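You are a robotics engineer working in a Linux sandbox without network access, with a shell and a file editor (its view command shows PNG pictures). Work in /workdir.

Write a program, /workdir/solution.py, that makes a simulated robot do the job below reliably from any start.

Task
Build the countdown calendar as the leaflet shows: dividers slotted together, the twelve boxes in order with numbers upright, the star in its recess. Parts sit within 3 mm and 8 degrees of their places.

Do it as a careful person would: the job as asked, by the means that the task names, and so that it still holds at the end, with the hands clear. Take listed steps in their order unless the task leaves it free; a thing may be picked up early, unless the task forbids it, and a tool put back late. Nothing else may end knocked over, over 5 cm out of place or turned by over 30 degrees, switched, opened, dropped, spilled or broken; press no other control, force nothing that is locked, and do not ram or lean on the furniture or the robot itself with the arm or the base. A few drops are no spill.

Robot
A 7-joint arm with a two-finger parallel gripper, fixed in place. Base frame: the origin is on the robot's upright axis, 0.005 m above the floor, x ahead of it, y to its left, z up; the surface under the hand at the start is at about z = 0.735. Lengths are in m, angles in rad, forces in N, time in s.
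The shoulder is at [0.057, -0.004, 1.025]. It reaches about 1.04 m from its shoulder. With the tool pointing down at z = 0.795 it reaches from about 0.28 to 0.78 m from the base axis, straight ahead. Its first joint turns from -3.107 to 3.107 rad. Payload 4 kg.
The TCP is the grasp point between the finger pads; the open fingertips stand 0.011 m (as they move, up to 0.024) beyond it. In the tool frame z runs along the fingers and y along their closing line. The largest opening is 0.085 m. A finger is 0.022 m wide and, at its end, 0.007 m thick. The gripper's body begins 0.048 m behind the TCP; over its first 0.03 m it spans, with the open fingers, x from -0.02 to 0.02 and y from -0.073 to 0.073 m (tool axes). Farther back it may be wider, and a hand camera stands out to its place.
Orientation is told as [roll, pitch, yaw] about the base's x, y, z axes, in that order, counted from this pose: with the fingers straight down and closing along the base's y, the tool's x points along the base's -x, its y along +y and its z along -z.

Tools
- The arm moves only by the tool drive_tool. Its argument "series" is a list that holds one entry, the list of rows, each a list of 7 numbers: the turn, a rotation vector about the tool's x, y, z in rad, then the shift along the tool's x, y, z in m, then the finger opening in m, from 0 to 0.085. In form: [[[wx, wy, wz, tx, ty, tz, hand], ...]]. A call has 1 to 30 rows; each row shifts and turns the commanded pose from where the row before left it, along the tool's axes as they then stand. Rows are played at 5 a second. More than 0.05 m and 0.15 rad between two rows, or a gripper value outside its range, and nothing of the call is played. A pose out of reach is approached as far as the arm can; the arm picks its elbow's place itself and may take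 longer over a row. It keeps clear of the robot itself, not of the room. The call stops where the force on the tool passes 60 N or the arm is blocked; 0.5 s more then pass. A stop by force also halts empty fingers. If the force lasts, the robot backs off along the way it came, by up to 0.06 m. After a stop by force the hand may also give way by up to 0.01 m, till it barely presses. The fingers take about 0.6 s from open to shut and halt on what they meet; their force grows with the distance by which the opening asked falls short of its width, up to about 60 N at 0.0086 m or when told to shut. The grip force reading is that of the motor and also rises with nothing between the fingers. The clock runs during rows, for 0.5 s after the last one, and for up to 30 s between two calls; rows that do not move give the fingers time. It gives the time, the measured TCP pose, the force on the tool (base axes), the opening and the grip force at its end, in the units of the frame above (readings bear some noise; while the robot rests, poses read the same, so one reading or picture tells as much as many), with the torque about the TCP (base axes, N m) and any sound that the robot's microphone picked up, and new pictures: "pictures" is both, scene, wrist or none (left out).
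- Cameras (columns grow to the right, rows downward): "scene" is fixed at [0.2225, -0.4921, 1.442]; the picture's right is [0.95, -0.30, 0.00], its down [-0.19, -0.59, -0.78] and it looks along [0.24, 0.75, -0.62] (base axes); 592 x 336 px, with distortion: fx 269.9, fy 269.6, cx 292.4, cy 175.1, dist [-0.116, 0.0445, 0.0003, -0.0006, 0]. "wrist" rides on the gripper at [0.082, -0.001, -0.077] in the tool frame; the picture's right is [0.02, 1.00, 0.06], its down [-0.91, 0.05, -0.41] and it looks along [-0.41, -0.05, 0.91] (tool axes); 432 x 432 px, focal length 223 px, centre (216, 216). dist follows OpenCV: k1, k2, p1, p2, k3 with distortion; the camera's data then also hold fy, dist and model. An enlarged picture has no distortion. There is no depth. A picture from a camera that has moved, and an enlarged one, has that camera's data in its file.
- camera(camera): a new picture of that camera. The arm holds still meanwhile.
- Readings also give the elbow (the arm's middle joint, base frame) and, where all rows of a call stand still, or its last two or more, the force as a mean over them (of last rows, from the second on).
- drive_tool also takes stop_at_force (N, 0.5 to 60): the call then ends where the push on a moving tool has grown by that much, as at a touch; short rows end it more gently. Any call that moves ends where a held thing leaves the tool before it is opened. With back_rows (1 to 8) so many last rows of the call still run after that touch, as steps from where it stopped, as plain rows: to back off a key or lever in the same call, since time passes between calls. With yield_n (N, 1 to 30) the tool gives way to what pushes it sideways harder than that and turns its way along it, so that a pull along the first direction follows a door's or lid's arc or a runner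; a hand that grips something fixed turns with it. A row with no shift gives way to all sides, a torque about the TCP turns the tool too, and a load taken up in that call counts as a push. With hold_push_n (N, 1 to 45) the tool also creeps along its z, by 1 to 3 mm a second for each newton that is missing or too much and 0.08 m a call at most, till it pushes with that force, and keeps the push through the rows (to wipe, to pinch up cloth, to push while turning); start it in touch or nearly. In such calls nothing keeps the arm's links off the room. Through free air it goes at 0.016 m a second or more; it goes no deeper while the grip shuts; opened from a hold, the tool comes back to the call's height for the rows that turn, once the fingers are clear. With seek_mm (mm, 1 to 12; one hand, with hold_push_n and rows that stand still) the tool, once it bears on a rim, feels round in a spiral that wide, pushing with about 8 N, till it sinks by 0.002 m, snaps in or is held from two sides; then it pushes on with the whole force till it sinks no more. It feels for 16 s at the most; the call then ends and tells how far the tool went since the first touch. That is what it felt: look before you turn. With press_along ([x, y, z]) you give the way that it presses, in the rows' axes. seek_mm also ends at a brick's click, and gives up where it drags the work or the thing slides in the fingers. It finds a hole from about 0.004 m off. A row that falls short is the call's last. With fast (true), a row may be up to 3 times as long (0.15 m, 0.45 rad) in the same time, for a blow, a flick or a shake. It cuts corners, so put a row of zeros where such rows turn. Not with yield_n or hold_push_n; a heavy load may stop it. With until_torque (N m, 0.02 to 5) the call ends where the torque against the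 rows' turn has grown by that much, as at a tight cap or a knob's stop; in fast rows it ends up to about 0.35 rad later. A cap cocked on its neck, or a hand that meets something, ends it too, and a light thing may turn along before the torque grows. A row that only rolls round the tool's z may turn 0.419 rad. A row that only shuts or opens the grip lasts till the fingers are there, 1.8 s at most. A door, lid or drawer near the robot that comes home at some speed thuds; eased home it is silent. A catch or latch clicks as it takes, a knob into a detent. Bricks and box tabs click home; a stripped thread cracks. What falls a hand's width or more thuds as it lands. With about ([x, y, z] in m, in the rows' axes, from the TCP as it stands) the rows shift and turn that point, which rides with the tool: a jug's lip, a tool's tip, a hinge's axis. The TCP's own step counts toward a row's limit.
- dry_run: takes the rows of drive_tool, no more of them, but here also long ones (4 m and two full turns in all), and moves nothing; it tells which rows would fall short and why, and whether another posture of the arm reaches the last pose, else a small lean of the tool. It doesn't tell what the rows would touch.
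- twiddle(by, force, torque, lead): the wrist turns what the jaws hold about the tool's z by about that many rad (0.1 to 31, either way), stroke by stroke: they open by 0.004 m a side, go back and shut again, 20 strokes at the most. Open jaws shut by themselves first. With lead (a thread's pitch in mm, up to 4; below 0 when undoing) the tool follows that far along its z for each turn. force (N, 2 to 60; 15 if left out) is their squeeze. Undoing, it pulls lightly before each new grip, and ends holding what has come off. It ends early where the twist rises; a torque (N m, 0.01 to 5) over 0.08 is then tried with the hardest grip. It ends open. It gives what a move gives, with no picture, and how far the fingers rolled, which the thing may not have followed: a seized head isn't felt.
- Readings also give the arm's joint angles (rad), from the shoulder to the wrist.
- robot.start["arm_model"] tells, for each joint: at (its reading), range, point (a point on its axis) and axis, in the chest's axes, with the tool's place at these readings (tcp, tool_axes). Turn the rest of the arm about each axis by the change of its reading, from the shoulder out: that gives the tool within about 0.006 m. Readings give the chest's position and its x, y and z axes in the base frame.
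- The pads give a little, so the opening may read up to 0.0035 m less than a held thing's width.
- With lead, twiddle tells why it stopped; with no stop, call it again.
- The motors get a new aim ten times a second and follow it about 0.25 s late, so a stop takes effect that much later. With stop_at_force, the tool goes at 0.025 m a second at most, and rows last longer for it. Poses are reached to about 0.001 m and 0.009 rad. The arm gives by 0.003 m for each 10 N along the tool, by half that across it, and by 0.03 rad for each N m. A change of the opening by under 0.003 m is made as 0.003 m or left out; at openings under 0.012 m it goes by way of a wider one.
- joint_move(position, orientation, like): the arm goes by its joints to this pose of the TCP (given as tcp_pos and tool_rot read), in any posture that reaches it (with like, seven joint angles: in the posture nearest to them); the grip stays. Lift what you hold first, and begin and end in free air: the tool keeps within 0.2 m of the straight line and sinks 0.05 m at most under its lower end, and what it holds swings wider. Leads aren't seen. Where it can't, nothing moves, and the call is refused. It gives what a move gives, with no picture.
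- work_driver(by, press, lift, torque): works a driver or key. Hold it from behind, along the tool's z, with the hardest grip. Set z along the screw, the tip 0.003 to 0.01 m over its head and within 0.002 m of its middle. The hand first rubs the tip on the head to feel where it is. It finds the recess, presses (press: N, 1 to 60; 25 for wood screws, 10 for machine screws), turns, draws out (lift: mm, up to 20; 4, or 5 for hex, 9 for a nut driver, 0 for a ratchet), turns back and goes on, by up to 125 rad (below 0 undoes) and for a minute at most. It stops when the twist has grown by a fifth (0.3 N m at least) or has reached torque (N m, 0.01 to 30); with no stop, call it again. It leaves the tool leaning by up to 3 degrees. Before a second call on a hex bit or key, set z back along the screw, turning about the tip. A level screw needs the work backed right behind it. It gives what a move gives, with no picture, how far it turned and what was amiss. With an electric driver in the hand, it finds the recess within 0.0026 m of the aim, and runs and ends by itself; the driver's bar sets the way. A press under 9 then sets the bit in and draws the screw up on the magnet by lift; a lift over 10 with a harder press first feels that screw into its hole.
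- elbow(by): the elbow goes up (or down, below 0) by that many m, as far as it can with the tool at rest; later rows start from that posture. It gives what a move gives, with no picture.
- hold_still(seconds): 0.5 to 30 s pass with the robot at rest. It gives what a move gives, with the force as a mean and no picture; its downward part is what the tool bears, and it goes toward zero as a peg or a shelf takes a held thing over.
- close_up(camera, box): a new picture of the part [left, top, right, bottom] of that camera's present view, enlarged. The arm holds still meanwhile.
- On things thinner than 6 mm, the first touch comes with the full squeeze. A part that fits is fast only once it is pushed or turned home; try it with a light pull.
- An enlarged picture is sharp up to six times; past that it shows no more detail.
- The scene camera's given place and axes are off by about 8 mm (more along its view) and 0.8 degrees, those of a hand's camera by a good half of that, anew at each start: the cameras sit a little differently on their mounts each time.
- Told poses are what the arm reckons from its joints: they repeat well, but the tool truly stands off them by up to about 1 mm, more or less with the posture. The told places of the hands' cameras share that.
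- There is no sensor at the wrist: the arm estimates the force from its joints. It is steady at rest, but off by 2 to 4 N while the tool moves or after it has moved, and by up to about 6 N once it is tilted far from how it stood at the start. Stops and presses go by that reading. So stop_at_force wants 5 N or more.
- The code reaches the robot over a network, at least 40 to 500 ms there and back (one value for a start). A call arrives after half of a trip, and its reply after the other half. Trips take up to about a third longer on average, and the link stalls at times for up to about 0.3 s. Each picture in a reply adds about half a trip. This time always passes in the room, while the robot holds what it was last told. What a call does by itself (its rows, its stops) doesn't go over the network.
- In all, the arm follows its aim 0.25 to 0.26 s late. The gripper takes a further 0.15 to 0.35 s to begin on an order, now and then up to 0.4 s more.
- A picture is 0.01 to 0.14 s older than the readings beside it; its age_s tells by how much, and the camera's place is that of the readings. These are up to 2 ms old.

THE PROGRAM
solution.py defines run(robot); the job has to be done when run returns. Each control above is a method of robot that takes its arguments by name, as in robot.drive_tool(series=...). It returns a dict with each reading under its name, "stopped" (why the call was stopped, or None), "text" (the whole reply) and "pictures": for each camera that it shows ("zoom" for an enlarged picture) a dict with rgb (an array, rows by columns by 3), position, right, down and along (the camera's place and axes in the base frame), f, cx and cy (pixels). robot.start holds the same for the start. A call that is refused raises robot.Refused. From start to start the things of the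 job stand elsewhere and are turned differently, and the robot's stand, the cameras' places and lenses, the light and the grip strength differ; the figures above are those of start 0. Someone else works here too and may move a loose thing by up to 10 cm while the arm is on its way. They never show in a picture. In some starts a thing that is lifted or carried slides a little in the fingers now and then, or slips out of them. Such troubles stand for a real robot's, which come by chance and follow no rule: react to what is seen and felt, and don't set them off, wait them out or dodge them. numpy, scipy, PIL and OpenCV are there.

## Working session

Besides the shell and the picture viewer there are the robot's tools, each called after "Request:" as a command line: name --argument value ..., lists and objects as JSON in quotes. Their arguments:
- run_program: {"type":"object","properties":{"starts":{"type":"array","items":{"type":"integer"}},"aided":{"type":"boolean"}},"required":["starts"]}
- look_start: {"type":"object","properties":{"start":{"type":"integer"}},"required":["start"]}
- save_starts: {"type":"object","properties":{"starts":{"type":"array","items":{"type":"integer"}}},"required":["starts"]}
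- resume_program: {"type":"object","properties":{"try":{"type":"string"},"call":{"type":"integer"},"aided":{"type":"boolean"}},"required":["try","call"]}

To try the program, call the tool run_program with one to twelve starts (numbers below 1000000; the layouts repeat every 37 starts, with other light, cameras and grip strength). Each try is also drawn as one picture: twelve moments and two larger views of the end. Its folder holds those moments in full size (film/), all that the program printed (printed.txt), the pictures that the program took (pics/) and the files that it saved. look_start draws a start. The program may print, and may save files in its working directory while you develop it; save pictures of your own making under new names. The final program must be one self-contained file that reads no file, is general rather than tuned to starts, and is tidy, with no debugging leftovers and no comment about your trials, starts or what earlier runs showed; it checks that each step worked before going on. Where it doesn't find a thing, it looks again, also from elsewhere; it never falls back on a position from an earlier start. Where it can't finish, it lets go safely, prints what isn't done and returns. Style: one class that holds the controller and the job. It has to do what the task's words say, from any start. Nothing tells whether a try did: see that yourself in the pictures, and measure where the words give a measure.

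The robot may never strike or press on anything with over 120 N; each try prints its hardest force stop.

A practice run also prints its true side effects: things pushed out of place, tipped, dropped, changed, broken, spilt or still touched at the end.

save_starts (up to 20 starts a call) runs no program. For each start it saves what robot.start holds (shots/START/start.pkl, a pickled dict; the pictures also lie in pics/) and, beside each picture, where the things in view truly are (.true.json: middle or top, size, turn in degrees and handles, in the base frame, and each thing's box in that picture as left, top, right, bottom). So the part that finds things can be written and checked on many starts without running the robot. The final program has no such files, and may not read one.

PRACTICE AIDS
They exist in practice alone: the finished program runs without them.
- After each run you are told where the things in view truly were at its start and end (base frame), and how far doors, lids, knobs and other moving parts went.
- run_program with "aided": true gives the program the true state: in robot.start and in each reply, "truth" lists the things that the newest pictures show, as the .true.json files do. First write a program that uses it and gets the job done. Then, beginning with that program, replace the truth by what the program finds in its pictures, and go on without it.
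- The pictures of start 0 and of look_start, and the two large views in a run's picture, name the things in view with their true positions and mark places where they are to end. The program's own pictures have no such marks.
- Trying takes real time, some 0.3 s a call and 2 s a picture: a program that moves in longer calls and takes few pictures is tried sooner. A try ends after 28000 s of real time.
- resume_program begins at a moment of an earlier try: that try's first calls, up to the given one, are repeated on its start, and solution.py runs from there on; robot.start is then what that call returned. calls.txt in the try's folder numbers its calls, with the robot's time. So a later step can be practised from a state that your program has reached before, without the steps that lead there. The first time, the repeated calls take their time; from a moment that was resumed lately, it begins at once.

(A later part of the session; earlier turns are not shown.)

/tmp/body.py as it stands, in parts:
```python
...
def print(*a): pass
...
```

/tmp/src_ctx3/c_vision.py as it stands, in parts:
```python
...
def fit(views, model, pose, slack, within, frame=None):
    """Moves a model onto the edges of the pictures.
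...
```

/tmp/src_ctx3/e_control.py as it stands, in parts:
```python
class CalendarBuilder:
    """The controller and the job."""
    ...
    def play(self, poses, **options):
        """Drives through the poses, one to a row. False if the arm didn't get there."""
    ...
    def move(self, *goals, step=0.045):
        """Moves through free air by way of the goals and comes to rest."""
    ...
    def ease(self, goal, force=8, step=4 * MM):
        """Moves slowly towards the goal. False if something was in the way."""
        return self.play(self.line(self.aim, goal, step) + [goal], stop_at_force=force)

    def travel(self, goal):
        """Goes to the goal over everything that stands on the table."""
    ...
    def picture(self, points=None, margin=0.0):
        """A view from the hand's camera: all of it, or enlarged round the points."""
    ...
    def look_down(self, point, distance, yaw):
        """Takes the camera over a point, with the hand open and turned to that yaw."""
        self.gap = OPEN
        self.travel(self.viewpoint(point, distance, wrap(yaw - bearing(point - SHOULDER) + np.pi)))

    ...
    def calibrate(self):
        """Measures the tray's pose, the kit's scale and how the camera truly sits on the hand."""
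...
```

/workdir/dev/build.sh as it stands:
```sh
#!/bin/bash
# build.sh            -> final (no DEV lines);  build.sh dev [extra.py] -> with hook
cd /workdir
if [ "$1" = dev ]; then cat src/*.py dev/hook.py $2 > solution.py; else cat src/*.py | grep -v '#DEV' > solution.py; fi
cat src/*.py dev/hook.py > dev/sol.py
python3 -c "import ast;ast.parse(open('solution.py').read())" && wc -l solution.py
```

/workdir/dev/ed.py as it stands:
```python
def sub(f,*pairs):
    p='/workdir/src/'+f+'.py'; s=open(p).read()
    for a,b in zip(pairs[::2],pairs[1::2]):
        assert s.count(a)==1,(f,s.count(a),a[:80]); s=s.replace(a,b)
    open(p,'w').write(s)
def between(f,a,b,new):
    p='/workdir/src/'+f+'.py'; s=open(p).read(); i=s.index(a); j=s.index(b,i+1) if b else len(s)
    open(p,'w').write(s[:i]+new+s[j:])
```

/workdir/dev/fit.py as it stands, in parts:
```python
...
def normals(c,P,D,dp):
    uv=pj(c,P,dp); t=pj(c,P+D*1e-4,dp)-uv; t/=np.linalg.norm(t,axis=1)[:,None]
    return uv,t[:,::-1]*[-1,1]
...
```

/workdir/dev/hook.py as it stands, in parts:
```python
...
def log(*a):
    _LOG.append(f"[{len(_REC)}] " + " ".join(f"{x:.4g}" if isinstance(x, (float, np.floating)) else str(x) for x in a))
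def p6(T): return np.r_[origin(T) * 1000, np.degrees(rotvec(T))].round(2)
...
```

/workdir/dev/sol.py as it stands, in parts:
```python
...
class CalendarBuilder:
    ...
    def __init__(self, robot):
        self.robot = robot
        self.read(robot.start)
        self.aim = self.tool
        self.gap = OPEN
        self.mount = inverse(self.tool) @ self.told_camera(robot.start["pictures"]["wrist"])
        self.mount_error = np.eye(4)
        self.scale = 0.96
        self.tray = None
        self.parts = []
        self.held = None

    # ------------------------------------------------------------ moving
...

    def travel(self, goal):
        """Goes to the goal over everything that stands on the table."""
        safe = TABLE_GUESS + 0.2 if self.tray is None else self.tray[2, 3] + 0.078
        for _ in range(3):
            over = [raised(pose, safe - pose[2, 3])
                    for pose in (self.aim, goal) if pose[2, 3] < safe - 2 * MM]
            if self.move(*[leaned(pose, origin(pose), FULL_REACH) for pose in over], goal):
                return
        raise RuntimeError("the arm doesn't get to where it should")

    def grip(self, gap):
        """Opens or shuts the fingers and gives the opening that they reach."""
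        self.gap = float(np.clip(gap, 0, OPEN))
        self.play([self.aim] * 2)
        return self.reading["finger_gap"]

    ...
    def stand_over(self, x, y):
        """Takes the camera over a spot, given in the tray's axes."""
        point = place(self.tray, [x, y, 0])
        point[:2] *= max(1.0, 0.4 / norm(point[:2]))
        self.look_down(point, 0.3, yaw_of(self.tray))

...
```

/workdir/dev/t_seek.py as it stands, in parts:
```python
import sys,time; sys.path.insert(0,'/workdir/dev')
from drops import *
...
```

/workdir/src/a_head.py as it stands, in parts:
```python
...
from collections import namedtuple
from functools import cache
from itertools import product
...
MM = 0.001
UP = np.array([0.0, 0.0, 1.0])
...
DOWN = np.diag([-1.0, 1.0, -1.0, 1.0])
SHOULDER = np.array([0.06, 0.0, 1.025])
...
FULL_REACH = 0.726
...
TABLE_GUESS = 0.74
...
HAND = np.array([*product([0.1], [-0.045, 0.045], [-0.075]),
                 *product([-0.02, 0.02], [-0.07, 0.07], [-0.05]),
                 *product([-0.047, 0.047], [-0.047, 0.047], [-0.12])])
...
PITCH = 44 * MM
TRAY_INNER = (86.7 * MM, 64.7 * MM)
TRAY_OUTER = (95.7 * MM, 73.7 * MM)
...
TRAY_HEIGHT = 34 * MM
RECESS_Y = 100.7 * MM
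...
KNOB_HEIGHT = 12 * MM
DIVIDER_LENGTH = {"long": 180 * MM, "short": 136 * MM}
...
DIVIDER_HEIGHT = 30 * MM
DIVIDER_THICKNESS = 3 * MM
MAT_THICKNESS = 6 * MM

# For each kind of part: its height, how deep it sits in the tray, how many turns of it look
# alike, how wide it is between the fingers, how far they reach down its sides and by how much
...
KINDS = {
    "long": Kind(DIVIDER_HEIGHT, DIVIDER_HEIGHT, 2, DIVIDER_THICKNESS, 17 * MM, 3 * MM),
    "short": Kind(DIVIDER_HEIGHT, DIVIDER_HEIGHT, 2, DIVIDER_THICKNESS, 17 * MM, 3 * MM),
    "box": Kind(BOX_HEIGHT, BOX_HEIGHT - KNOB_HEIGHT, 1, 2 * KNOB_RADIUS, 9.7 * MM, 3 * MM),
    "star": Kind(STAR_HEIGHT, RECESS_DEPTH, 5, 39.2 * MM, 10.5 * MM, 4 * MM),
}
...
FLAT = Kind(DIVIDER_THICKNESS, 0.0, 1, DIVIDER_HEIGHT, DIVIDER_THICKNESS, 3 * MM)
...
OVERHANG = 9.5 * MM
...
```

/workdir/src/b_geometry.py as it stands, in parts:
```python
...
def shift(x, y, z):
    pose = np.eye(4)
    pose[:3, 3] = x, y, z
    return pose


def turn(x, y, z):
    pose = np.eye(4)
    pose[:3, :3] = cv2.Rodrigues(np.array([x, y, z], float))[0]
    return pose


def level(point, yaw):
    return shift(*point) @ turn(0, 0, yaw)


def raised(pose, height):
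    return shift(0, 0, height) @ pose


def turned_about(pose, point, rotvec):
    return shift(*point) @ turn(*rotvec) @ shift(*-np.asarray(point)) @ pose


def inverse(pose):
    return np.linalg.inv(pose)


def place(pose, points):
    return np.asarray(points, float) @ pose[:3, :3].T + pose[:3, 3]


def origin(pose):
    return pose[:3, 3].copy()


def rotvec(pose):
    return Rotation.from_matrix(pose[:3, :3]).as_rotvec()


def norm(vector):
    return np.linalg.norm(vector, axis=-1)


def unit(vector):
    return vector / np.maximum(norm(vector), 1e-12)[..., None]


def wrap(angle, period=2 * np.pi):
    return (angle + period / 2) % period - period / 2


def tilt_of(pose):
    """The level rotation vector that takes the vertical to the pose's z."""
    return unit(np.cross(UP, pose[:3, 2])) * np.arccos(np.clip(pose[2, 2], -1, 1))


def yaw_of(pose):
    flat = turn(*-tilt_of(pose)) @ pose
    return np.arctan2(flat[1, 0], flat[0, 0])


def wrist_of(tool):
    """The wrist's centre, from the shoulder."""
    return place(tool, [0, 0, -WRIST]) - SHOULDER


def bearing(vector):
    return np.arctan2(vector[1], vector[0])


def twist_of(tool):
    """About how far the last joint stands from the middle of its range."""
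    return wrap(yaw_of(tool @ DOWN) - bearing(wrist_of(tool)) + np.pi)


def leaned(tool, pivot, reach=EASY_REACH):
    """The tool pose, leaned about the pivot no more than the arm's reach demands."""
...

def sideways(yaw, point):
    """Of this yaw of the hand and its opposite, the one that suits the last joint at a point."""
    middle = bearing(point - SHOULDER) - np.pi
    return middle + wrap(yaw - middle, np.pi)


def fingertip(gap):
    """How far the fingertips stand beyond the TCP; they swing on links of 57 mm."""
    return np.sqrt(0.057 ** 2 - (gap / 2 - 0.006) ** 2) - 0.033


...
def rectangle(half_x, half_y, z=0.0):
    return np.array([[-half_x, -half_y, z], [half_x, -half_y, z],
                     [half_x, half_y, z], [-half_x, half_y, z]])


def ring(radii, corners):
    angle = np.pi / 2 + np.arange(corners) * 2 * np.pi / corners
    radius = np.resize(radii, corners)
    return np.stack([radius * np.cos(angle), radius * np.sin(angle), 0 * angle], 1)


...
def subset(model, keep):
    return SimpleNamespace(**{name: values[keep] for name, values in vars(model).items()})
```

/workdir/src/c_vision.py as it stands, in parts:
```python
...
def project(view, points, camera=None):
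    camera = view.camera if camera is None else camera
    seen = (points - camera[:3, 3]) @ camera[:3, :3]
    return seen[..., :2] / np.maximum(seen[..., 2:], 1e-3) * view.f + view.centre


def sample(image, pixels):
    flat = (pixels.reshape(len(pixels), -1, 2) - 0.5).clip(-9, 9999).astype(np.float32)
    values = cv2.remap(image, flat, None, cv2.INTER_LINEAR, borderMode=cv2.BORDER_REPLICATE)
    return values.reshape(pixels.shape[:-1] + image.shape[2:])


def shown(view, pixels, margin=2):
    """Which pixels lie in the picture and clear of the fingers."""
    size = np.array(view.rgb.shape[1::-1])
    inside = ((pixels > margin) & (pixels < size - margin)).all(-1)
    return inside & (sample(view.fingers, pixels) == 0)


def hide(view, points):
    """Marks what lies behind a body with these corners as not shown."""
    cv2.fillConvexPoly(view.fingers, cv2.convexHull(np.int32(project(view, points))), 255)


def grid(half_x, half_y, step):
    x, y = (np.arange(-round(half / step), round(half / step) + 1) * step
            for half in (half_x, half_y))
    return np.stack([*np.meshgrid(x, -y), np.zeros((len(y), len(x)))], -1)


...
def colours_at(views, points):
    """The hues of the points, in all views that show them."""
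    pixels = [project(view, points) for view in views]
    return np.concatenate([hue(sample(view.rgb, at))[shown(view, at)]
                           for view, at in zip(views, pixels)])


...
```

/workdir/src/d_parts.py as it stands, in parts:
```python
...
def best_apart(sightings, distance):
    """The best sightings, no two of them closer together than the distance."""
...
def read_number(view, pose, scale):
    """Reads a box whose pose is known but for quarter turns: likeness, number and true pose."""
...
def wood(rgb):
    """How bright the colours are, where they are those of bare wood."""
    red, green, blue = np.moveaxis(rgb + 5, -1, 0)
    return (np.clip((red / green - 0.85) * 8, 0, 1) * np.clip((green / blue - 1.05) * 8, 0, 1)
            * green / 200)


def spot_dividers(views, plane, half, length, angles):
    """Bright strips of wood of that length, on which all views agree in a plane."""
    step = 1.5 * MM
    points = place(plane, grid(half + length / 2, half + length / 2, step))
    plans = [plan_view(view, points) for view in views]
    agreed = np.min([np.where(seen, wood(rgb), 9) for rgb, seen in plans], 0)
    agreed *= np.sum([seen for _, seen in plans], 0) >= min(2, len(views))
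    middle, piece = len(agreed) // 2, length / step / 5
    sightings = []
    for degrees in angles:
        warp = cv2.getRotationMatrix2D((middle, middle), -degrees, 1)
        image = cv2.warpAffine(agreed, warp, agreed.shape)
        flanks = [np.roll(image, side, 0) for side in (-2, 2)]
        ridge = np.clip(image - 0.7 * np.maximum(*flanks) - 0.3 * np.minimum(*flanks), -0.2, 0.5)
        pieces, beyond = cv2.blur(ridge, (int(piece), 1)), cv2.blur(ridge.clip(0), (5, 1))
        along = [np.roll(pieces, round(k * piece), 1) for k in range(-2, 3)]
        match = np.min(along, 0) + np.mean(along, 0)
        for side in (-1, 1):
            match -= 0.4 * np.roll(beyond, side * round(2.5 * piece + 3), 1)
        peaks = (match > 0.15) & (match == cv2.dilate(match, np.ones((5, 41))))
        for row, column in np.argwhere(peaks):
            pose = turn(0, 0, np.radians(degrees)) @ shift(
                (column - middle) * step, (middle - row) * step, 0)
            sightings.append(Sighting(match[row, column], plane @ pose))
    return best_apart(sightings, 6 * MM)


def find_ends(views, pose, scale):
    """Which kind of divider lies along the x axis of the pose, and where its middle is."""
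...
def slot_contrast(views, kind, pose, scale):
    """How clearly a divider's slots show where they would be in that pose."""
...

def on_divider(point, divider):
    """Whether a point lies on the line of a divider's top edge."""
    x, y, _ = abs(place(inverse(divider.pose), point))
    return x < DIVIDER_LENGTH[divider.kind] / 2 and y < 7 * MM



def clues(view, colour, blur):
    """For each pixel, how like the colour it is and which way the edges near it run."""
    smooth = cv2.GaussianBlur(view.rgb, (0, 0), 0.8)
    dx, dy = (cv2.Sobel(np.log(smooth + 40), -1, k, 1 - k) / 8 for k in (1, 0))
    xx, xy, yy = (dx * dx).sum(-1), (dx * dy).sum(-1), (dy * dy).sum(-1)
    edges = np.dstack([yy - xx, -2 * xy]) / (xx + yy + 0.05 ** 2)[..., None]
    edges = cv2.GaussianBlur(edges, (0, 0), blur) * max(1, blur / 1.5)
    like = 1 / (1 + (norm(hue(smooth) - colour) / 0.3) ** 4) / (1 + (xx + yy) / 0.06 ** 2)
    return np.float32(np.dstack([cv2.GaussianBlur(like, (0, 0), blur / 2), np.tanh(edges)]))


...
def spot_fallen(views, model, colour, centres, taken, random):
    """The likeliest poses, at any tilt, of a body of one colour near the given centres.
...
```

```bash
cd /workdir && cat > src/f_find.py <<'E'

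    def check_tray(self):
        """Measures the tray's pose anew from where the hand stands."""
        view = self.picture(place(self.tray, self.models["tray"].points), 0.01)
        hide(view, place(view.tool @ self.held.pose, self.models[self.held.part.kind].points))
        slack = [MM, MM, 0.3 * MM, 0.001, 0.001, 0.01]
        found = fit([view], self.models["tray"], self.tray, slack, 3 * MM)
        log("tray", found.score, len(found.met), p6(inverse(self.tray) @ found.pose))  #DEV
        if found.score > 0.5:
            self.tray = level([*found.pose[:2, 3], self.tray[2, 3]], yaw_of(found.pose))

    # ------------------------------------------------------------ finding the parts

    def model_at(self, kind, pose):
        """The edges of a part; of one that stands sunk in the tray, only those of its top."""
        model = self.models[kind]
        x, y, z = place(inverse(self.tray), origin(pose)) / self.scale
        sunk = abs(x) < TRAY_INNER[0] and abs(y) < TRAY_INNER[1] and z < KINDS[kind].height - 0.02
        return subset(model, model.normals[:, 2] > 0.9) if sunk and not tipped(pose) else model

    def upended(self, kind, pose):
        """The other pose in which the part's body fills the same room."""
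        height = KINDS[kind].height + (kind == "box") * KNOB_HEIGHT
        return pose @ shift(0, 0, -height * self.scale) @ turn(np.pi, 0, 0)

    def measure(self, kind, views, guess):
        """The part that the views show at about that pose, or None."""
        views = [view for view in views if shown(view, project(view, origin(guess)[None]))[0]]
        if not views:
            return None
        model, number = self.model_at(kind, guess), 0
        if kind == "box":
            found = fit(views, model, guess, [0.002, 0.002, 0.004, 0.1, 0.1, 0.1], 4 * MM)
            likeness, number, pose = read_number(views[0], found.pose, self.scale)
            score = (likeness + found.score) / 2 * (likeness > (0.75 if tipped(pose) else 0.88))
            if tipped(pose): log("tipped box", likeness, number, found.score)  #DEV
        elif kind == "star":
            found = fit(views, model, guess, [0.002, 0.002, 0.004, 0.05, 0.05, 0.1], 4 * MM)
            pose, score = found.pose, found.score ** 2
        elif tipped(guess):
            found = fit(views, model, guess, [0.004, 0.002, 0.002, 0.15, 0.03, 0.03], 5 * MM)
            contrast, pose = self.slots_up(kind, views, found.pose)
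            score = np.sqrt(found.score * min(1, contrast / 0.4))
            log("tipped divider", contrast, found.score)  #DEV
        else:
            slack = [0.002, 0.001, 0.001, 0.01, 0.01, 0.02]
            found = fit(views, self.model_at("short", guess), guess, slack, 2 * MM)
            clarity, kind, guess = find_ends(views, found.pose, self.scale)
            found = fit(views, self.model_at(kind, guess), guess, slack, 2 * MM)
            pose, score = found.pose, np.sqrt(clarity * found.score)
        if score < 0.6:
            return None
        model = self.models[kind]
        top = place(pose, model.inside[model.faces == (1 if kind == "box" else 0)])
        return SimpleNamespace(kind=kind, number=number, pose=self.rested(kind, pose), score=score,
                               colour=np.median(colours_at(views, top), 0), views=views)

    def slots_up(self, kind, views, pose):
        """Which way up a divider in that pose is, by its slots, and how clearly they show."""
        ways = [Sighting(slot_contrast(views, kind, way, self.scale), way)
                for way in (pose, self.upended(kind, pose))]
        return max(ways, key=lambda way: way.score + 0.1 * way.pose[2, 2])

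    def rested(self, kind, pose):
        """The pose, set level on the tray, the mat or the table if it seems to stand on one."""
        foot = pose[2, 3] - KINDS[kind].height * self.scale
        for ground in (self.tray[2, 3], self.mat, self.mat - MAT_THICKNESS):
            if abs(foot - ground) < 2 * MM and pose[2, 2] > np.cos(0.03):
                return raised(level(origin(pose), yaw_of(pose)), ground - foot)
        return pose

    def spot_blocks(self, kind, views, planes, half):
        """The boxes or stars whose tops lie in the planes, within half of their middles."""
        spotter = spot_boxes if kind == "box" else spot_star
        parts = [self.measure(kind, [view], one.pose) for view, plane in product(views, planes)
                 for one in spotter(view, plane, half, self.scale) if one.score > 0.75]
        return best_apart(filter(None, parts), 25 * MM)

    def spot_standing(self, views, planes, half):
        """The dividers whose top edges lie in the planes, within half of their middles."""
        length = DIVIDER_LENGTH["short"] * self.scale
        sightings = [one for plane in planes for one in spot_dividers(views, plane, half, length)]
        parts = []
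        for one in sorted(sightings, key=lambda sighting: -sighting.score)[:30]:
            if not any(on_divider(one.pose, other) for other in parts):
                part = self.measure("short", views, one.pose)
                if part and not any(on_divider(part.pose, other) for other in parts):
                    parts.append(part)
        return parts

    def planes(self, kind, x, y, grounds):
        """The planes of the tops of such parts, if they stand so high over the mat."""
        top = (KINDS[kind].height - TRAY_HEIGHT) * self.scale
        return [self.tray @ shift(x, y, top + ground) for ground in grounds]

    def stand_over(self, x, y):
        """Takes the camera over a spot, given in the tray's axes."""
        point = place(self.tray, [x, y, 0])
        point[:2] *= max(1.0, 0.4 / norm(point[:2]))
        self.look_down(point, 0.3, sideways(yaw_of(self.tray), point, np.pi / 2))

    def others(self):
        """All parts but the one that is being worked on."""
        return self.loose + list(self.placed.values())

    def is_new(self, part):
        if part.kind in DIVIDER_LENGTH:
            return not any(on_divider(part.pose, other) for other in self.others())
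        return not any(alike(part, other) for other in self.others())

    def survey(self, aside=0.0, back=0.0):
        """Looks over the whole table and adds the parts that aren't listed yet."""
        columns = aside + 0.2 * np.arange(-2, 3)
        stations = [(x, -0.06, (-0.11, 0.09)) for x in columns]
        stations += [(x, 0.16, (0.08,)) for x in columns[::-1]]
        views, parts = [], []
        for x, y, rows in stations:
            self.stand_over(x, y + back)
            for row in np.add(rows, back):
                views.append(self.picture(place(self.tray, rectangle(0.14, 0.12) + [x, row, 0])))
                for kind in ("box", "star"):
                    planes = self.planes(kind, x, row, (0, 0.03))
                    parts += self.spot_blocks(kind, views[-1:], planes, 0.17)
        parts = best_apart(parts, 25 * MM)
        parts += self.spot_standing(views, self.planes("short", 0, 0, (0, -MAT_THICKNESS)), 0.4)
        for part in best_apart(parts, 0):
            listed, needed = (sum(alike(part, other) for other in group)
                              for group in (self.others(), self.steps))
            if listed < needed and self.is_new(part):
                self.loose.append(part)
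                log("loose", part.kind, part.number, part.score, p6(inverse(self.tray) @ part.pose))  #DEV

    def look_at(self, wanted, guess, yaw=None):
        """The wanted part, seen from close by, if it is near the guess; else None."""
        kind, divider = wanted.kind, wanted.kind in DIVIDER_LENGTH
        points = place(guess, self.models[kind].points)
        if yaw is None or tipped(guess):
            yaw = sideways(bearing(guess[:3, 0] if divider else tilt_of(guess)), origin(guess))
        across = place(turn(0, 0, yaw), [0, np.copysign(0.065, (turn(0, 0, -yaw) @ guess)[1, 2]), 0])
        views = []
        for spot in points.mean(0) + [across, -across] if tipped(guess) else [origin(guess)]:
            self.look_down(spot, 0.17 if divider or tipped(guess) else 0.145, yaw)
            views.append(self.picture(points, 12 * MM))
        if divider or tipped(guess):
            parts = [self.measure(kind, views, guess @ shift(0, y * MM, 0)) for y in (0, -3, 3)]
        else:
            parts = self.spot_blocks(kind, views, [guess], 10 * MM)
        for part in best_apart(filter(None, parts), 0):
            log("look", kind, (part.kind, part.number, round(part.score, 2), p6(inverse(guess) @ part.pose)), p6(inverse(self.tray) @ part.pose))  #DEV
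            middle = place(part.pose, self.models[kind].points).mean(0)
            if alike(part, wanted) and self.is_new(part) and norm(middle - points.mean(0)) < 0.012:
                return part
        return None

    def guesses(self, lost, views, point):
        """Poses in which the views may show the lost part near a point: upright ones first."""
        kind, model = lost.kind, self.models[lost.kind]
        x, y, _ = place(inverse(self.tray), point)
        if kind in DIVIDER_LENGTH:
            grounds = (0, -MAT_THICKNESS, TRAY_HEIGHT * self.scale)
            parts = self.spot_standing(views, self.planes(kind, x, y, grounds), 0.12)
            plain = abs(model.normals[:, 1]) > 0.9
        else:
            parts = self.spot_blocks(kind, views, self.planes(kind, x, y, (0, 0.018, 0.036)), 0.13)
            plain = model.faces >= (kind == "box")
        yield from (part.pose for part in best_apart(parts, 0)
                    if alike(part, lost) and self.is_new(part) and part.score > 0.68)
        taken = [place(other.pose, self.models[other.kind].points).mean(0)
                 for other in self.others()]
        centres = self.random.uniform([-0.11, -0.11, -MAT_THICKNESS], [0.11, 0.11, 0.07], (30000, 3))
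        centres += [*point[:2], self.mat]
        slack = [0.002, 0.002, 0.002, 0.1, 0.05, 0.05]
        for _ in range(3):
            fits = []
            for one in spot_fallen(views, subset(model, plain), lost.colour, centres, taken,
                                   self.random):
                found = fit(views, model, one.pose, slack, 2.5 * MM)
                fits.append(Sighting(one.score * found.score, found.pose))
            score, pose = best_apart(fits, np.inf)[0]
            log("fallen", score, p6(inverse(self.tray) @ pose))  #DEV
            if score < 0.08:
                return
            taken.append(place(pose, model.points[plain]).mean(0))
            ways = sorted([pose, self.upended(kind, pose)], key=lambda way: -way[2, 2])
            yield self.slots_up(kind, views, pose).pose if kind in DIVIDER_LENGTH else ways[0]
            if kind == "box" and ways[1][2, 2] > -0.4:
                yield ways[1]

    def search(self, lost, point):
        """Looks round a point from three sides for a part that was moved or has fallen."""
        x, y, _ = place(inverse(self.tray), point)
        half = 0.18 if lost.kind in DIVIDER_LENGTH else 0.13
        views = []
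        for aside, back in ((0.04, -0.11), (-0.07, 0), (0.04, 0.11)):
            self.stand_over(x + aside, y + back)
            views.append(self.picture(place(self.tray, rectangle(half, 0.12) + [x, y, 0])))
        looks = (self.look_at(lost, guess) for guess in self.guesses(lost, views, point))
        return next(filter(None, looks), None)

    def unlist(self, wanted):
        """Takes the nearest such part off the list of loose ones, or gives None."""
        parts = [part for part in self.loose if alike(part, wanted)]
        part = min(parts, key=lambda one: norm(origin(one.pose) - SHOULDER), default=None)
        self.loose = [other for other in self.loose if other is not part]
        return part

    def looks_for(self, part, yaw):
        """Looks for a part where it was, then ever more widely, and yields what each look finds."""
        point = origin(part.pose)
        if self.slip is not None:
            middle, self.slip = self.slip, None
            yield self.search(part, middle)
        yield self.look_at(part, part.pose, yaw)
        yield self.search(part, point)
        for aside in ((0.1, 0.1, 0), (0.1, -0.1, 0), (-0.1, -0.1, 0), (-0.1, 0.1, 0)):
            yield self.search(part, point + aside)
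        self.survey()
        other = self.unlist(part)
        yield other and self.look_at(other, other.pose)
E
cat > src/g_job.py <<'E'

    # ------------------------------------------------------------ taking a part

    def handle(self, part):
        """What the fingers take a part by: the kind of grip, the pose of its top and its width."""
        kind, pose = KINDS[part.kind], part.pose
        slope = np.arctan2(pose[2, 2], abs(pose[2, 1]))
        if part.kind not in DIVIDER_LENGTH or slope > 0.7:
            return kind, pose, kind.width * self.scale
        if slope < -0.7:
            return kind, self.upended(part.kind, pose), kind.width * self.scale
        height, thickness = DIVIDER_HEIGHT * self.scale, DIVIDER_THICKNESS * self.scale
        rise, run = abs(np.sin(slope)), np.cos(slope)
        middle = pose @ level([0, 0, -height / 2], np.pi * (pose[2, 1] < 0))
        top = thickness - (height * rise + thickness * run) / 2
        return (FLAT, middle @ turn(slope - np.pi / 2, 0, 0) @ shift(0, 0, top),
                height * run + thickness * rise)

    def grips(self, part, kind):
        """Ways to hold a part: the hand's offset, how deep it bites and what speaks against it."""
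        if part.kind == "star":
            return [(turn(0, 0, yaw) @ level([0, 2.4 * MM * self.scale, 0], flip), 1.0, 0.0)
                    for yaw in np.radians(range(0, 360, 72)) for flip in (0, np.pi)]
        if part.kind == "box":
            pitches = (-0.8, -0.4, 0, 0.4, 0.8, 1.1, 1.3) if tipped(part.pose) else (0,)
            return [(turn(0, 0, yaw) @ turn(0, pitch, 0) @ shift(-5 * MM * np.sign(pitch), 0, 0),
                     1.0, pitch ** 2)
                    for yaw, pitch in product(np.radians(range(0, 360, 15)), pitches)]
        ways = [(0, 0, 1)]
        if kind is not FLAT:
            ways += [(0, pitch, 1) for pitch in (-0.5, -0.3, -0.15, 0.15, 0.3, 0.5)]
            ways += [(0, 0, 0.45)] + [(-0.3, 0, 0.6), (0.3, 0, 0.6)] * int(tipped(part.pose))
        end = DIVIDER_LENGTH[part.kind] * self.scale / 2 - (10 if tipped(part.pose) else 16) * MM
        return [(level([share * end, 0, 0], flip) @ turn(roll, pitch, 0), bite,
                 (share != 0 or pitch != 0 or bite < 1) + abs(share) / 4 + abs(pitch) + 1 - bite)
                for flip, share, (roll, pitch, bite)
                in product((0, np.pi), np.arange(-3, 4) / 3, ways)]

    def obstacles(self, part):
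        """Points on what stands round a part: the tray, the other parts, the wooden holders."""
        points = [place(self.tray, self.models["tray"].points)]
        points += [place(other.pose, self.models[other.kind].points) for other in self.others()]
        if part.kind in DIVIDER_LENGTH and tipped(part.pose):
            _, top, width = self.handle(part)
            rails = grid(0.1, 0.1, 2 * MM).reshape(-1, 3) + [*top[:2, 3], self.mat + HOLDER_HEIGHT]
            rails = rails[abs(place(inverse(top), rails)[:, 1]) > width / 2 + 2 * MM]
            wooden = [wood(sample(view.rgb, project(view, rails))) > 0.5 for view in part.views]
            points.append(rails[np.all(wooden, 0)])
        return np.concatenate(points)

    @staticmethod
    def crowding(tool, gap, obstacles):
        """By how many millimetres the open fingers come too near to the obstacles."""
        x, y, z = place(inverse(tool), obstacles).T
        behind = fingertip(gap) - z
        outer = gap / 2 + np.interp(behind, [4 * MM, 7 * MM], [7 * MM, 13 * MM])
        clearance = np.max([abs(x) - 11 * MM, abs(y) - outer, -behind], 0).min()
        return max(0.0, 1.5 - clearance / MM)

    def strain(self, tool):
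        """What speaks against a tool pose: the wrist's range, the leaflet, things on the table."""
        twist = abs(twist_of(tool))
        inward = -tool[:2, 2] @ unit(wrist_of(tool)[:2])
        hand = place(inverse(self.tray) @ tool, HAND)
        return (0.1 * twist ** 2 + 10 * max(0, twist - 2.5) + 10 * max(0, inward - 0.15)
                + 20 * max(0, hand[:2, 1].mean() - 0.19) + 200 * max(0, 0.012 - hand[:, 2].min()))

    def hold_for(self, pose, target, symmetry):
        """Of the target's turns, the best one for a part that is so held, and its cost."""
        def cost(turned):
            tool = raised(turned, 0.04) @ inverse(pose)
            return self.strain(tool) + 300 * max(0, norm(wrist_of(tool)) - FULL_REACH)

        best = min((target @ turn(0, 0, 2 * np.pi * k / symmetry) for k in range(symmetry)), key=cost)
        return best, cost(best)

    def plan_grasp(self, part, target):
        """The best tool pose and opening for taking the part to the target."""
        kind, top, width = self.handle(part)
        obstacles = self.obstacles(part)
        tips = rectangle(11 * MM, width / 2 + 7 * MM, fingertip(width))
        options = []
        for grip, bite, cost in self.grips(part, kind):
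            depth = kind.bite * bite * self.scale
            centre = top @ shift(0, 0, -depth / 2) @ grip
            upright = centre @ shift(0, 0, fingertip(width) - depth / 2) @ DOWN
            tool = leaned(upright, origin(centre), FULL_REACH)
            dip = -depth - place(inverse(top) @ tool, tips)[:, 2].min()
            tool = shift(*top[:3, 2] * dip) @ tool
            cost += self.strain(tool) + 25 * abs(rotvec(inverse(upright) @ tool)[0])
            cost += 2 * (1 + tool[2, 2])
            if not tipped(part.pose):
                cost += min(2, self.hold_for(inverse(tool) @ top, target, kind.symmetry)[1])
            for step in inverse(tool) @ self.tried:
                cost += 2 * (norm(origin(step)) < 12 * MM and abs(step[1, 1]) > 0.9)
            for room, squeezed in ((8 * MM, 0), (4 * MM, 0.6)):
                crowding = self.crowding(tool, width + room, obstacles)
                options.append((cost + squeezed + crowding, tool, width + room))
        cost, tool, gap = min(options, key=lambda option: option[0])
        log("grasp", cost, twist_of(tool), p6(inverse(top) @ tool @ DOWN), gap, self.crowding(tool, gap, obstacles))  #DEV
        return tool, gap

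    def close_on(self, part, kind, top, width):
        """Shuts the fingers on a part whose top lies between them, and notes how they hold it."""
        gap = self.grip(width - kind.squeeze)
        log("gripped", (gap - width) * 1000, self.reading["grasp_force"], self.reading["force"], p6(inverse(top) @ self.tool @ DOWN))  #DEV
        least_gap = self.gap + 1.2 * MM
        if not least_gap < gap < width + 4 * MM:
            raise RuntimeError("the fingers missed it")
        pose = inverse(self.tool) @ top
        centre = np.array([0, 0, fingertip(gap) - kind.bite / 2])
        for axis in (2, 0) if part.kind in DIVIDER_LENGTH else (2,):
            line = pose[:3, axis]
            pose = turned_about(pose, centre, np.cross(line, unit(line * [1, 0, 1])))
        if part.kind != "star":
            pose[1, 3] = 0
        self.held = SimpleNamespace(part=part, kind=kind, pose=pose, width=width, least_gap=least_gap,
                                    upright=kind is not FLAT and part.pose[:3, 2] @ top[:3, 2] > 0)

    def take(self, part, target):
        """Grips the part and lifts it a little."""
        kind, top, width = self.handle(part)
        grasp, self.gap = self.plan_grasp(part, target)
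        self.tried = np.append(self.tried, [grasp], 0)
        near = 25 * MM if tipped(part.pose) else kind.bite + 6 * MM
        self.travel(leaned(grasp @ shift(0, 0, -0.05), origin(top), FULL_REACH),
                    grasp @ shift(0, 0, -near))
        if not self.ease(grasp) and norm(origin(self.tool) - origin(grasp)) > 1.5 * MM:
            raise RuntimeError("something is in the fingers' way")
        if self.tool[2, 3] < grasp[2, 3] - MM:
            self.move(raised(self.aim, 1.2 * MM))
        self.close_on(part, kind, top, width)
        if not self.move(raised(self.aim, 12 * MM), step=6.5 * MM):
            raise RuntimeError("it is stuck")

    def overhangs(self, part):
        """Whether a divider lies on the gable with its top edge over the cells."""
        kind, top, _ = self.handle(part)
        off = inverse(self.bench(part, kind)) @ top
        return (kind is FLAT and abs(part.pose[2, 2]) < 0.12 and norm(rotvec(off)) < 0.12
                and (abs(origin(off)) < [10 * MM, 2.5 * MM, 2 * MM]).all())

    def scoop(self, part):
        """Raises an overhanging divider's top edge with one finger and takes it by its faces."""
        height, thickness = DIVIDER_HEIGHT * self.scale, DIVIDER_THICKNESS * self.scale
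        lean, bite, self.gap = _STATE.get("lean", 0.7), 7 * MM, 20 * MM
        top = self.handle(part)[1]
        hinge = level([*top[:2, 3], self.tray[2, 3]], yaw_of(top)) @ shift(0, height / 2, 0)
        flip = sideways(yaw_of(top), origin(top)) - yaw_of(top)
        hand = turn(lean, 0, 0) @ level([0, self.gap / 2, fingertip(self.gap) - bite], flip) @ DOWN
        arc = [hinge @ shift(0, -height * np.cos(angle), height * np.sin(angle)) @ hand
               for angle in np.linspace(0, 1.4 - lean, 10)]
        under = raised(arc[0], -3 * MM)
        self.travel(under @ shift(0, 0, -0.05), under @ shift(0, 0, -0.02))
        if not (self.ease(under) and self.play(arc)):
            raise RuntimeError("something is in the fingers' way")
        if _STATE.get("peek"): self.picture(origin(top), 0.05)  #DEV
        pose = arc[-1] @ shift(0, 0, fingertip(thickness) - bite) @ DOWN @ turn(0, 0, -flip)
        self.close_on(part, KINDS[part.kind], pose, thickness)
        if _STATE.get("peek"): self.picture(origin(top), 0.05)  #DEV

    def check_hold(self, doubt=0.15 * MM):
        """Measures how the part sits in the fingers; doubt is that along a divider."""
        held, model = self.held, self.models[self.held.part.kind]
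        view = self.picture(place(self.tool @ held.pose, model.points), 8 * MM)
        slack, slides = [2 * MM, 0.5 * MM, 2 * MM, 0.01, 0.03, 0.03], (0, 4 * MM, 8 * MM)
        if held.part.kind in DIVIDER_LENGTH:
            slack, slides = [doubt, 0.5 * MM, 0.5 * MM, 0.003, 0.002, 0.01], (0,)
        fits = [fit([view], model, raised(view.tool @ held.pose, -slide), slack, 3 * MM + doubt,
                    view.tool @ shift(0, 0, 18 * MM)) for slide in slides]
        found = max(fits, key=lambda one: one.score)
        pose = inverse(view.tool) @ found.pose
        log("hold", found.score, len(found.met), (origin(pose) - origin(held.pose)) * 1000, np.degrees(rotvec(pose @ inverse(held.pose))), origin(pose) * 1000)  #DEV
        _STATE.setdefault("hold", []).append((len(_VIEWS) - 1, held.part.kind, held.pose, pose))  #DEV
        if found.score > 0.5:
            held.pose = pose

    def held_well(self, target):
        """Whether the part can go to the target as it is held."""
        kind, pose = self.held.kind, self.held.pose
        bite = fingertip(self.held.width) - pose[2, 3]
        return (self.held.upright and norm(tilt_of(DOWN @ pose)) < 0.1
                and abs(pose[0, 3]) < 6 * MM and bite > 0.55 * kind.bite
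                and self.hold_for(pose, target, kind.symmetry)[1] < 2.5)

    # ------------------------------------------------------------ placing a part

    def let_go(self):
        width, self.held = self.held.width, None
        self.grip(width + 4 * MM)

    def withdraw(self):
        self.move(self.aim, self.aim @ shift(0, 0, -0.03), step=8 * MM)

    def bench(self, part, kind):
        """Where a part's top is when it is set down on the gable."""
        x, y = PITCH, TRAY_INNER[1] + 19 * MM
        if kind is FLAT:
            x, y = 0, TRAY_INNER[1] + DIVIDER_HEIGHT / 2 - OVERHANG
        elif part.kind in DIVIDER_LENGTH:
            x, y = 0, TRAY_OUTER[1]
        return self.tray @ shift(*np.array([x, y, kind.height]) * self.scale)

    def set_down(self):
        """Sets the held part on the gable, where it can be taken afresh, and lets go."""
        held, part = self.held, self.held.part
        symmetry = held.kind.symmetry if part.kind in DIVIDER_LENGTH else 24
        target = self.hold_for(held.pose, self.bench(part, held.kind), symmetry)[0]
        self.travel(raised(target, 18 * MM) @ inverse(held.pose))
        if part.kind not in DIVIDER_LENGTH:
            self.check_hold()
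        self.ease(raised(target, -0.5 * MM) @ inverse(held.pose), 6, 1.5 * MM)
        log("set down", p6(inverse(target) @ self.tool @ held.pose), self.reading["force"], self.reading["joint angles"])  #DEV
        self.let_go()
        part.pose = target
        if held.kind is FLAT:
            edge = np.array([0, DIVIDER_HEIGHT, DIVIDER_THICKNESS]) * self.scale / 2
            part.pose = target @ shift(*-edge) @ turn(np.pi / 2, 0, 0)

    def regrip(self):
        """Stands a divider on the gable and slides the opened fingers to its middle."""
        held = self.held
        flip = np.pi * (held.pose[0, 0] > 0)
        self.set_down()
        depth = fingertip(held.width) - held.kind.bite * self.scale
        self.move(held.part.pose @ level([0, 0, depth], flip) @ DOWN, step=6 * MM)
        self.close_on(held.part, held.kind, held.part.pose, held.width)
        self.check_hold(3 * MM)

    def settle(self, goal, tolerance):
        """Goes to the goal until the hand's turn about the vertical is right."""
        for _ in range(8):
            self.move(goal @ turn(0, 0, 0.02), goal)
            if abs(rotvec(inverse(goal) @ self.tool)[2]) < tolerance:
                return

    def feel_in(self, start):
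        """Presses lightly from a pose in touch and feels round until the part sinks."""
        along = (start @ self.held.pose)[:3, 0]
        across = np.cross(UP, along)
        if self.held.part.kind in DIVIDER_LENGTH:
            path = [(0, 0), (0, 1.1), (0, -1.1), (1, -1.3), (1, 1.3), (-1, 1.3), (-1, -1.3),
                    (0, -2.2), (0, 2.2)]
        else:
            path = [(0, 0), *ring(1.3, 7)[:, :2], *ring(2.2, 10)[:, :2]]
        for x, y in path:
            pose = shift(*(x * along + y * across - 2 * UP) * MM) @ start
            self.play([pose] * 2)
            log("feel", round(x, 1), round(y, 1), (origin(self.tool) - origin(pose)) * 1000, self.reading["force"], self.reading["wrist_torque"])  #DEV
            if self.tool[2, 3] - pose[2, 3] < 0.8 * MM:
                return True
        return False

    def insert(self, goal):
        """Brings the held part from just over its place down to the goal.

        The camera sees a held divider edge-on and can't tell how far it has slid down in the
        fingers, so it is lowered slowly and may be home before the hand is.
        """
        kind, divider = self.held.kind, self.held.part.kind in DIVIDER_LENGTH
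        doubt, step = (kind.bite, 1.5 * MM) if divider else (2 * MM, 4 * MM)
        self.settle(raised(goal, kind.sunk * self.scale + doubt), 0.002 if divider else 0.005)
        if not divider and not self.feel_in(raised(goal, kind.sunk * self.scale)):
            return False
        for _ in range(4):
            self.ease(raised(self.aim, goal[2, 3] - self.aim[2, 3]), 8, step)
            log("sunk", (origin(self.tool) - origin(goal)) * 1000, self.reading["force"])  #DEV
            if self.tool[2, 3] - goal[2, 3] < 2 * MM:
                return True
            if not self.feel_in(shift(*origin(self.tool) - origin(goal)) @ goal):
                break
        return self.tool[2, 3] - goal[2, 3] < doubt

    def put(self, target):
        """Puts the held part into its place and lets go. False if it doesn't go in."""
        kind = self.held.kind
        target = self.hold_for(self.held.pose, target, kind.symmetry)[0]
        spot = inverse(self.tray) @ target
        clear = kind.sunk * self.scale + 18 * MM
        self.travel(raised(target, clear) @ inverse(self.held.pose))
        for _ in range(2):
            self.check_hold()
            self.check_tray()
            goal = self.tray @ spot @ inverse(self.held.pose)
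            if self.insert(goal):
                self.held.part.pose = self.tray @ spot
                self.let_go()
                return True
            self.move(raised(self.aim, goal[2, 3] + clear - self.aim[2, 3]), step=0.01)
        return False

    # ------------------------------------------------------------ the job

    def leaflet(self):
        """The leaflet's steps: each part's kind and number, and its place in the tray."""
        def step(kind, number, x, y, yaw=0.0):
            top = KINDS[kind].height - KINDS[kind].sunk
            spot = level(np.array([x, y, top]) * self.scale, yaw)
            return SimpleNamespace(kind=kind, number=number, spot=spot)

        return ([step("long", 0, 0, y * PITCH) for y in (0.5, -0.5)]
                + [step("short", 0, x * PITCH, 0, np.pi / 2) for x in (-1, 1, 0)]
                + [step("box", n + 1, (n % 4 - 1.5) * PITCH, (1 - n // 4) * PITCH)
                   for n in range(12)]
                + [step("star", 0, 0, RECESS_Y)])

    def sits_at(self, part, step):
        off = inverse(self.tray @ step.spot) @ part.pose
        return (norm(origin(off)) < 2.7 * MM and off[2, 2] > np.cos(0.08)
                and abs(wrap(yaw_of(off), 2 * np.pi / KINDS[part.kind].symmetry)) < 0.1)

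    def carry(self, part, target):
        """Takes the part to the target or, if it isn't held right for that, to the gable."""
        if self.overhangs(part):
            self.scoop(part)
        else:
            self.take(part, target)
        if part.kind in DIVIDER_LENGTH and self.held.upright and not self.held_well(target):
            self.regrip()
        if not (self.held_well(target) and self.put(target)):
            self.set_down()
        self.withdraw()

    def free_hand(self):
        """Sets down what the hand holds, opens it a little and draws it back."""
        if self.held:
            self.set_down()
        elif self.reading["grasp_force"] > 3:
            self.grip(self.reading["finger_gap"] + 4 * MM)
        self.withdraw()

    def build_in(self, step, part):
        """Carries the part until it is seen to sit in the step's place."""
        self.tried = np.zeros((0, 4, 4))
        for _ in range(12):
            target = self.tray @ step.spot
            yaw = yaw_of(self.plan_grasp(part, target)[0] @ DOWN)
            seen = next(filter(None, self.looks_for(part, yaw)), None)
            if not seen:
                raise RuntimeError("a part is nowhere to be seen")
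            part.pose, part.views = seen.pose, seen.views
            if self.sits_at(part, step):
                return
            try:
                self.carry(part, target)
            except RuntimeError as trouble:
                log("TROUBLE", trouble, p6(inverse(self.tray) @ self.tool @ DOWN)); print(len(_REC), end=" ")  #DEV
                print(f"{name_of(part)}: {trouble}")
                self.free_hand()
        raise RuntimeError("a part won't go into its place")

    def build(self):
        """Does the steps that aren't done, in their order."""
        for index, step in enumerate(self.steps):
            if index not in self.placed:
                log("=====", step.kind, step.number)  #DEV
                _STATE.setdefault("lists", {})[index] = _lists(self)  #DEV
                if index >= _STATE.get("until", 99): return  #DEV
                if not any(alike(step, part) for part in self.loose):
                    self.survey(0.1, -0.1)
                part = self.unlist(step)
                if not part:
                    raise RuntimeError("a part is nowhere to be seen")
                self.build_in(step, part)
                self.placed[index] = part

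    def inspect(self):
        """Looks over the calendar and lists as loose the boxes and the star if not in place."""
        self.stand_over(0, 0.02)
        view = self.picture(place(self.tray, self.models["tray"].points), 0.01)
        for index, part in list(self.placed.items()):
            if part.kind not in DIVIDER_LENGTH:
                seen = self.measure(part.kind, [view], part.pose)
                off = seen and inverse(part.pose) @ seen.pose
                log("inspect", part.number, seen and (round(seen.score, 2), p6(off)))  #DEV
                if not (seen and alike(seen, part) and norm(off[:2, 3]) < 2 * MM
                        and norm(rotvec(off)) < 0.12):
                    self.loose.append(self.placed.pop(index))

    def run(self):
        try:
            self.calibrate()
            self.steps = self.leaflet()
            self.survey()
            self.build()
            self.inspect()
            self.build()
        except (RuntimeError, self.robot.Refused) as trouble:
            log(_tb.format_exc())  #DEV
            undone = [step for index, step in enumerate(self.steps) if index not in self.placed]
            print(f"Stopped: {trouble}. Not done: {', '.join(map(name_of, undone))}.")
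            with suppress(RuntimeError, self.robot.Refused):
                if self.held:
                    self.ease(raised(self.aim, self.mat - self.aim[2, 3]), 6)
                    self.let_go()
                self.withdraw()


def run(robot):
    CalendarBuilder(robot).run()
E
cat > /tmp/e.py <<'E'
import sys; sys.path.insert(0,'/workdir/dev')
from ed import *
sub('a_head','from functools','from contextlib import suppress\nfrom functools','MAT_THICKNESS = 6 * MM\n','MAT_THICKNESS = 6 * MM\nHOLDER_HEIGHT = 9.5 * MM\n')
between('b_geometry','def sideways','def fingertip','''def sideways(yaw, point, twist=0.0):
    """Of this yaw of the hand and its opposite, the one nearer to that twist at a point."""
    middle = bearing(point - SHOULDER) - np.pi + twist
    return middle + wrap(yaw - middle, np.pi)


''')
sub('b_geometry','def yaw_of(','''def tipped(pose):
    return pose[2, 2] < 0.95


def yaw_of(''')
between('d_parts','def on_divider','def clues','''def on_divider(pose, part):
    """Whether a divider in that pose would run along the top edge of this part."""
    off = abs(inverse(part.pose) @ pose)
    return (off[0, 3] < DIVIDER_LENGTH.get(part.kind, 0) / 2 and off[1, 3] < 7 * MM
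            and off[1, 1] > 0.9)


def alike(part, other):
    return (part.kind, part.number) == (other.kind, other.number)


def name_of(part):
    return {"box": f"box {part.number}", "star": "star"}.get(part.kind, f"{part.kind} divider")


''')
sub('d_parts','half, length, angles):','half, length):','for degrees in angles:','for degrees in range(180):')
sub('e_control','''        self.parts = []
        self.held = None
''','''        self.mat = None
        self.models = {}
        self.steps = self.leaflet()
        self.loose = []
        self.placed = {}
        self.held = None
        self.slip = None
        self.tried = np.zeros((0, 4, 4))
        self.random = np.random.default_rng(0)
''','''                self.held = None
                raise''','''                self.held, self.slip = None, origin(self.tool @ self.held.pose)
                raise''')
between('e_control','    def travel','    def grip','''    def travel(self, goal, *then):
        """Goes to the goal over everything that stands on the table, and on from there."""
        safe = TABLE_GUESS + 0.2 if self.tray is None else self.tray[2, 3] + 0.078
        for _ in range(3):
            over = [raised(pose, safe - pose[2, 3])
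                    for pose in (self.aim, goal) if pose[2, 3] < safe - 7 * MM]
            if self.move(*[leaned(pose, origin(pose), FULL_REACH) for pose in over], goal, *then):
                return
            log("SHORT", p6(inverse(self.tray) @ goal @ DOWN), p6(inverse(self.tray) @ self.tool @ DOWN), self.reading["joint angles"])  #DEV
        raise RuntimeError("the arm doesn't get to where it should")

''')
sub('f_find',"self.look_down(point, 0.3, sideways(yaw_of(self.tray), point, np.pi / 2))","self.look_down(point, 0.3, yaw_of(self.tray))")
E
python3 /tmp/e.py; cat >> dev/hook.py <<'E'
def _bare(p): return SimpleNamespace(**{**vars(p), "views": []})
def _lists(b): return dict(loose=[_bare(p) for p in b.loose], placed={k: _bare(p) for k, p in b.placed.items()}, tray=b.tray, call=len(_REC))
E
dev/build.sh dev; grep -n "TROUBLE\|=====" runs/017_start44/log.txt | head; grep -n "TROUBLE\|=====" runs/014_start40/log.txt | head -5
```

```text
1574 solution.py
25:[47] TROUBLE it slipped out of the fingers [ -74.03   34.14   77.22    0.12    0.07 -122.72]
32:[57] TROUBLE it isn't where it was seen [-230.9    95.35   84.62   -0.11   -0.12    4.55]
41:[73] TROUBLE it slipped out of the fingers [  77.2    15.98   77.92   -0.27   -0.28 -131.14]
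54:[89] TROUBLE it slipped out of the fingers [ 193.2    66.51   77.72   -0.24    3.16 -165.09]
66:[105] TROUBLE it slipped out of the fingers [  0.17  -0.01  54.42   0.    -0.18 -89.88]
76:[121] TROUBLE it slipped out of the fingers [  1.47 100.61  48.12  -0.17  -0.03 -71.83]
20:[39] ===== long 0
31:[55] ===== long 0
37:[62] TROUBLE it slipped out of the fingers [-152.85  102.46   79.21  -12.05    0.29 -168.72]
40:[70] ===== short 0
51:[88] ===== short 0
```

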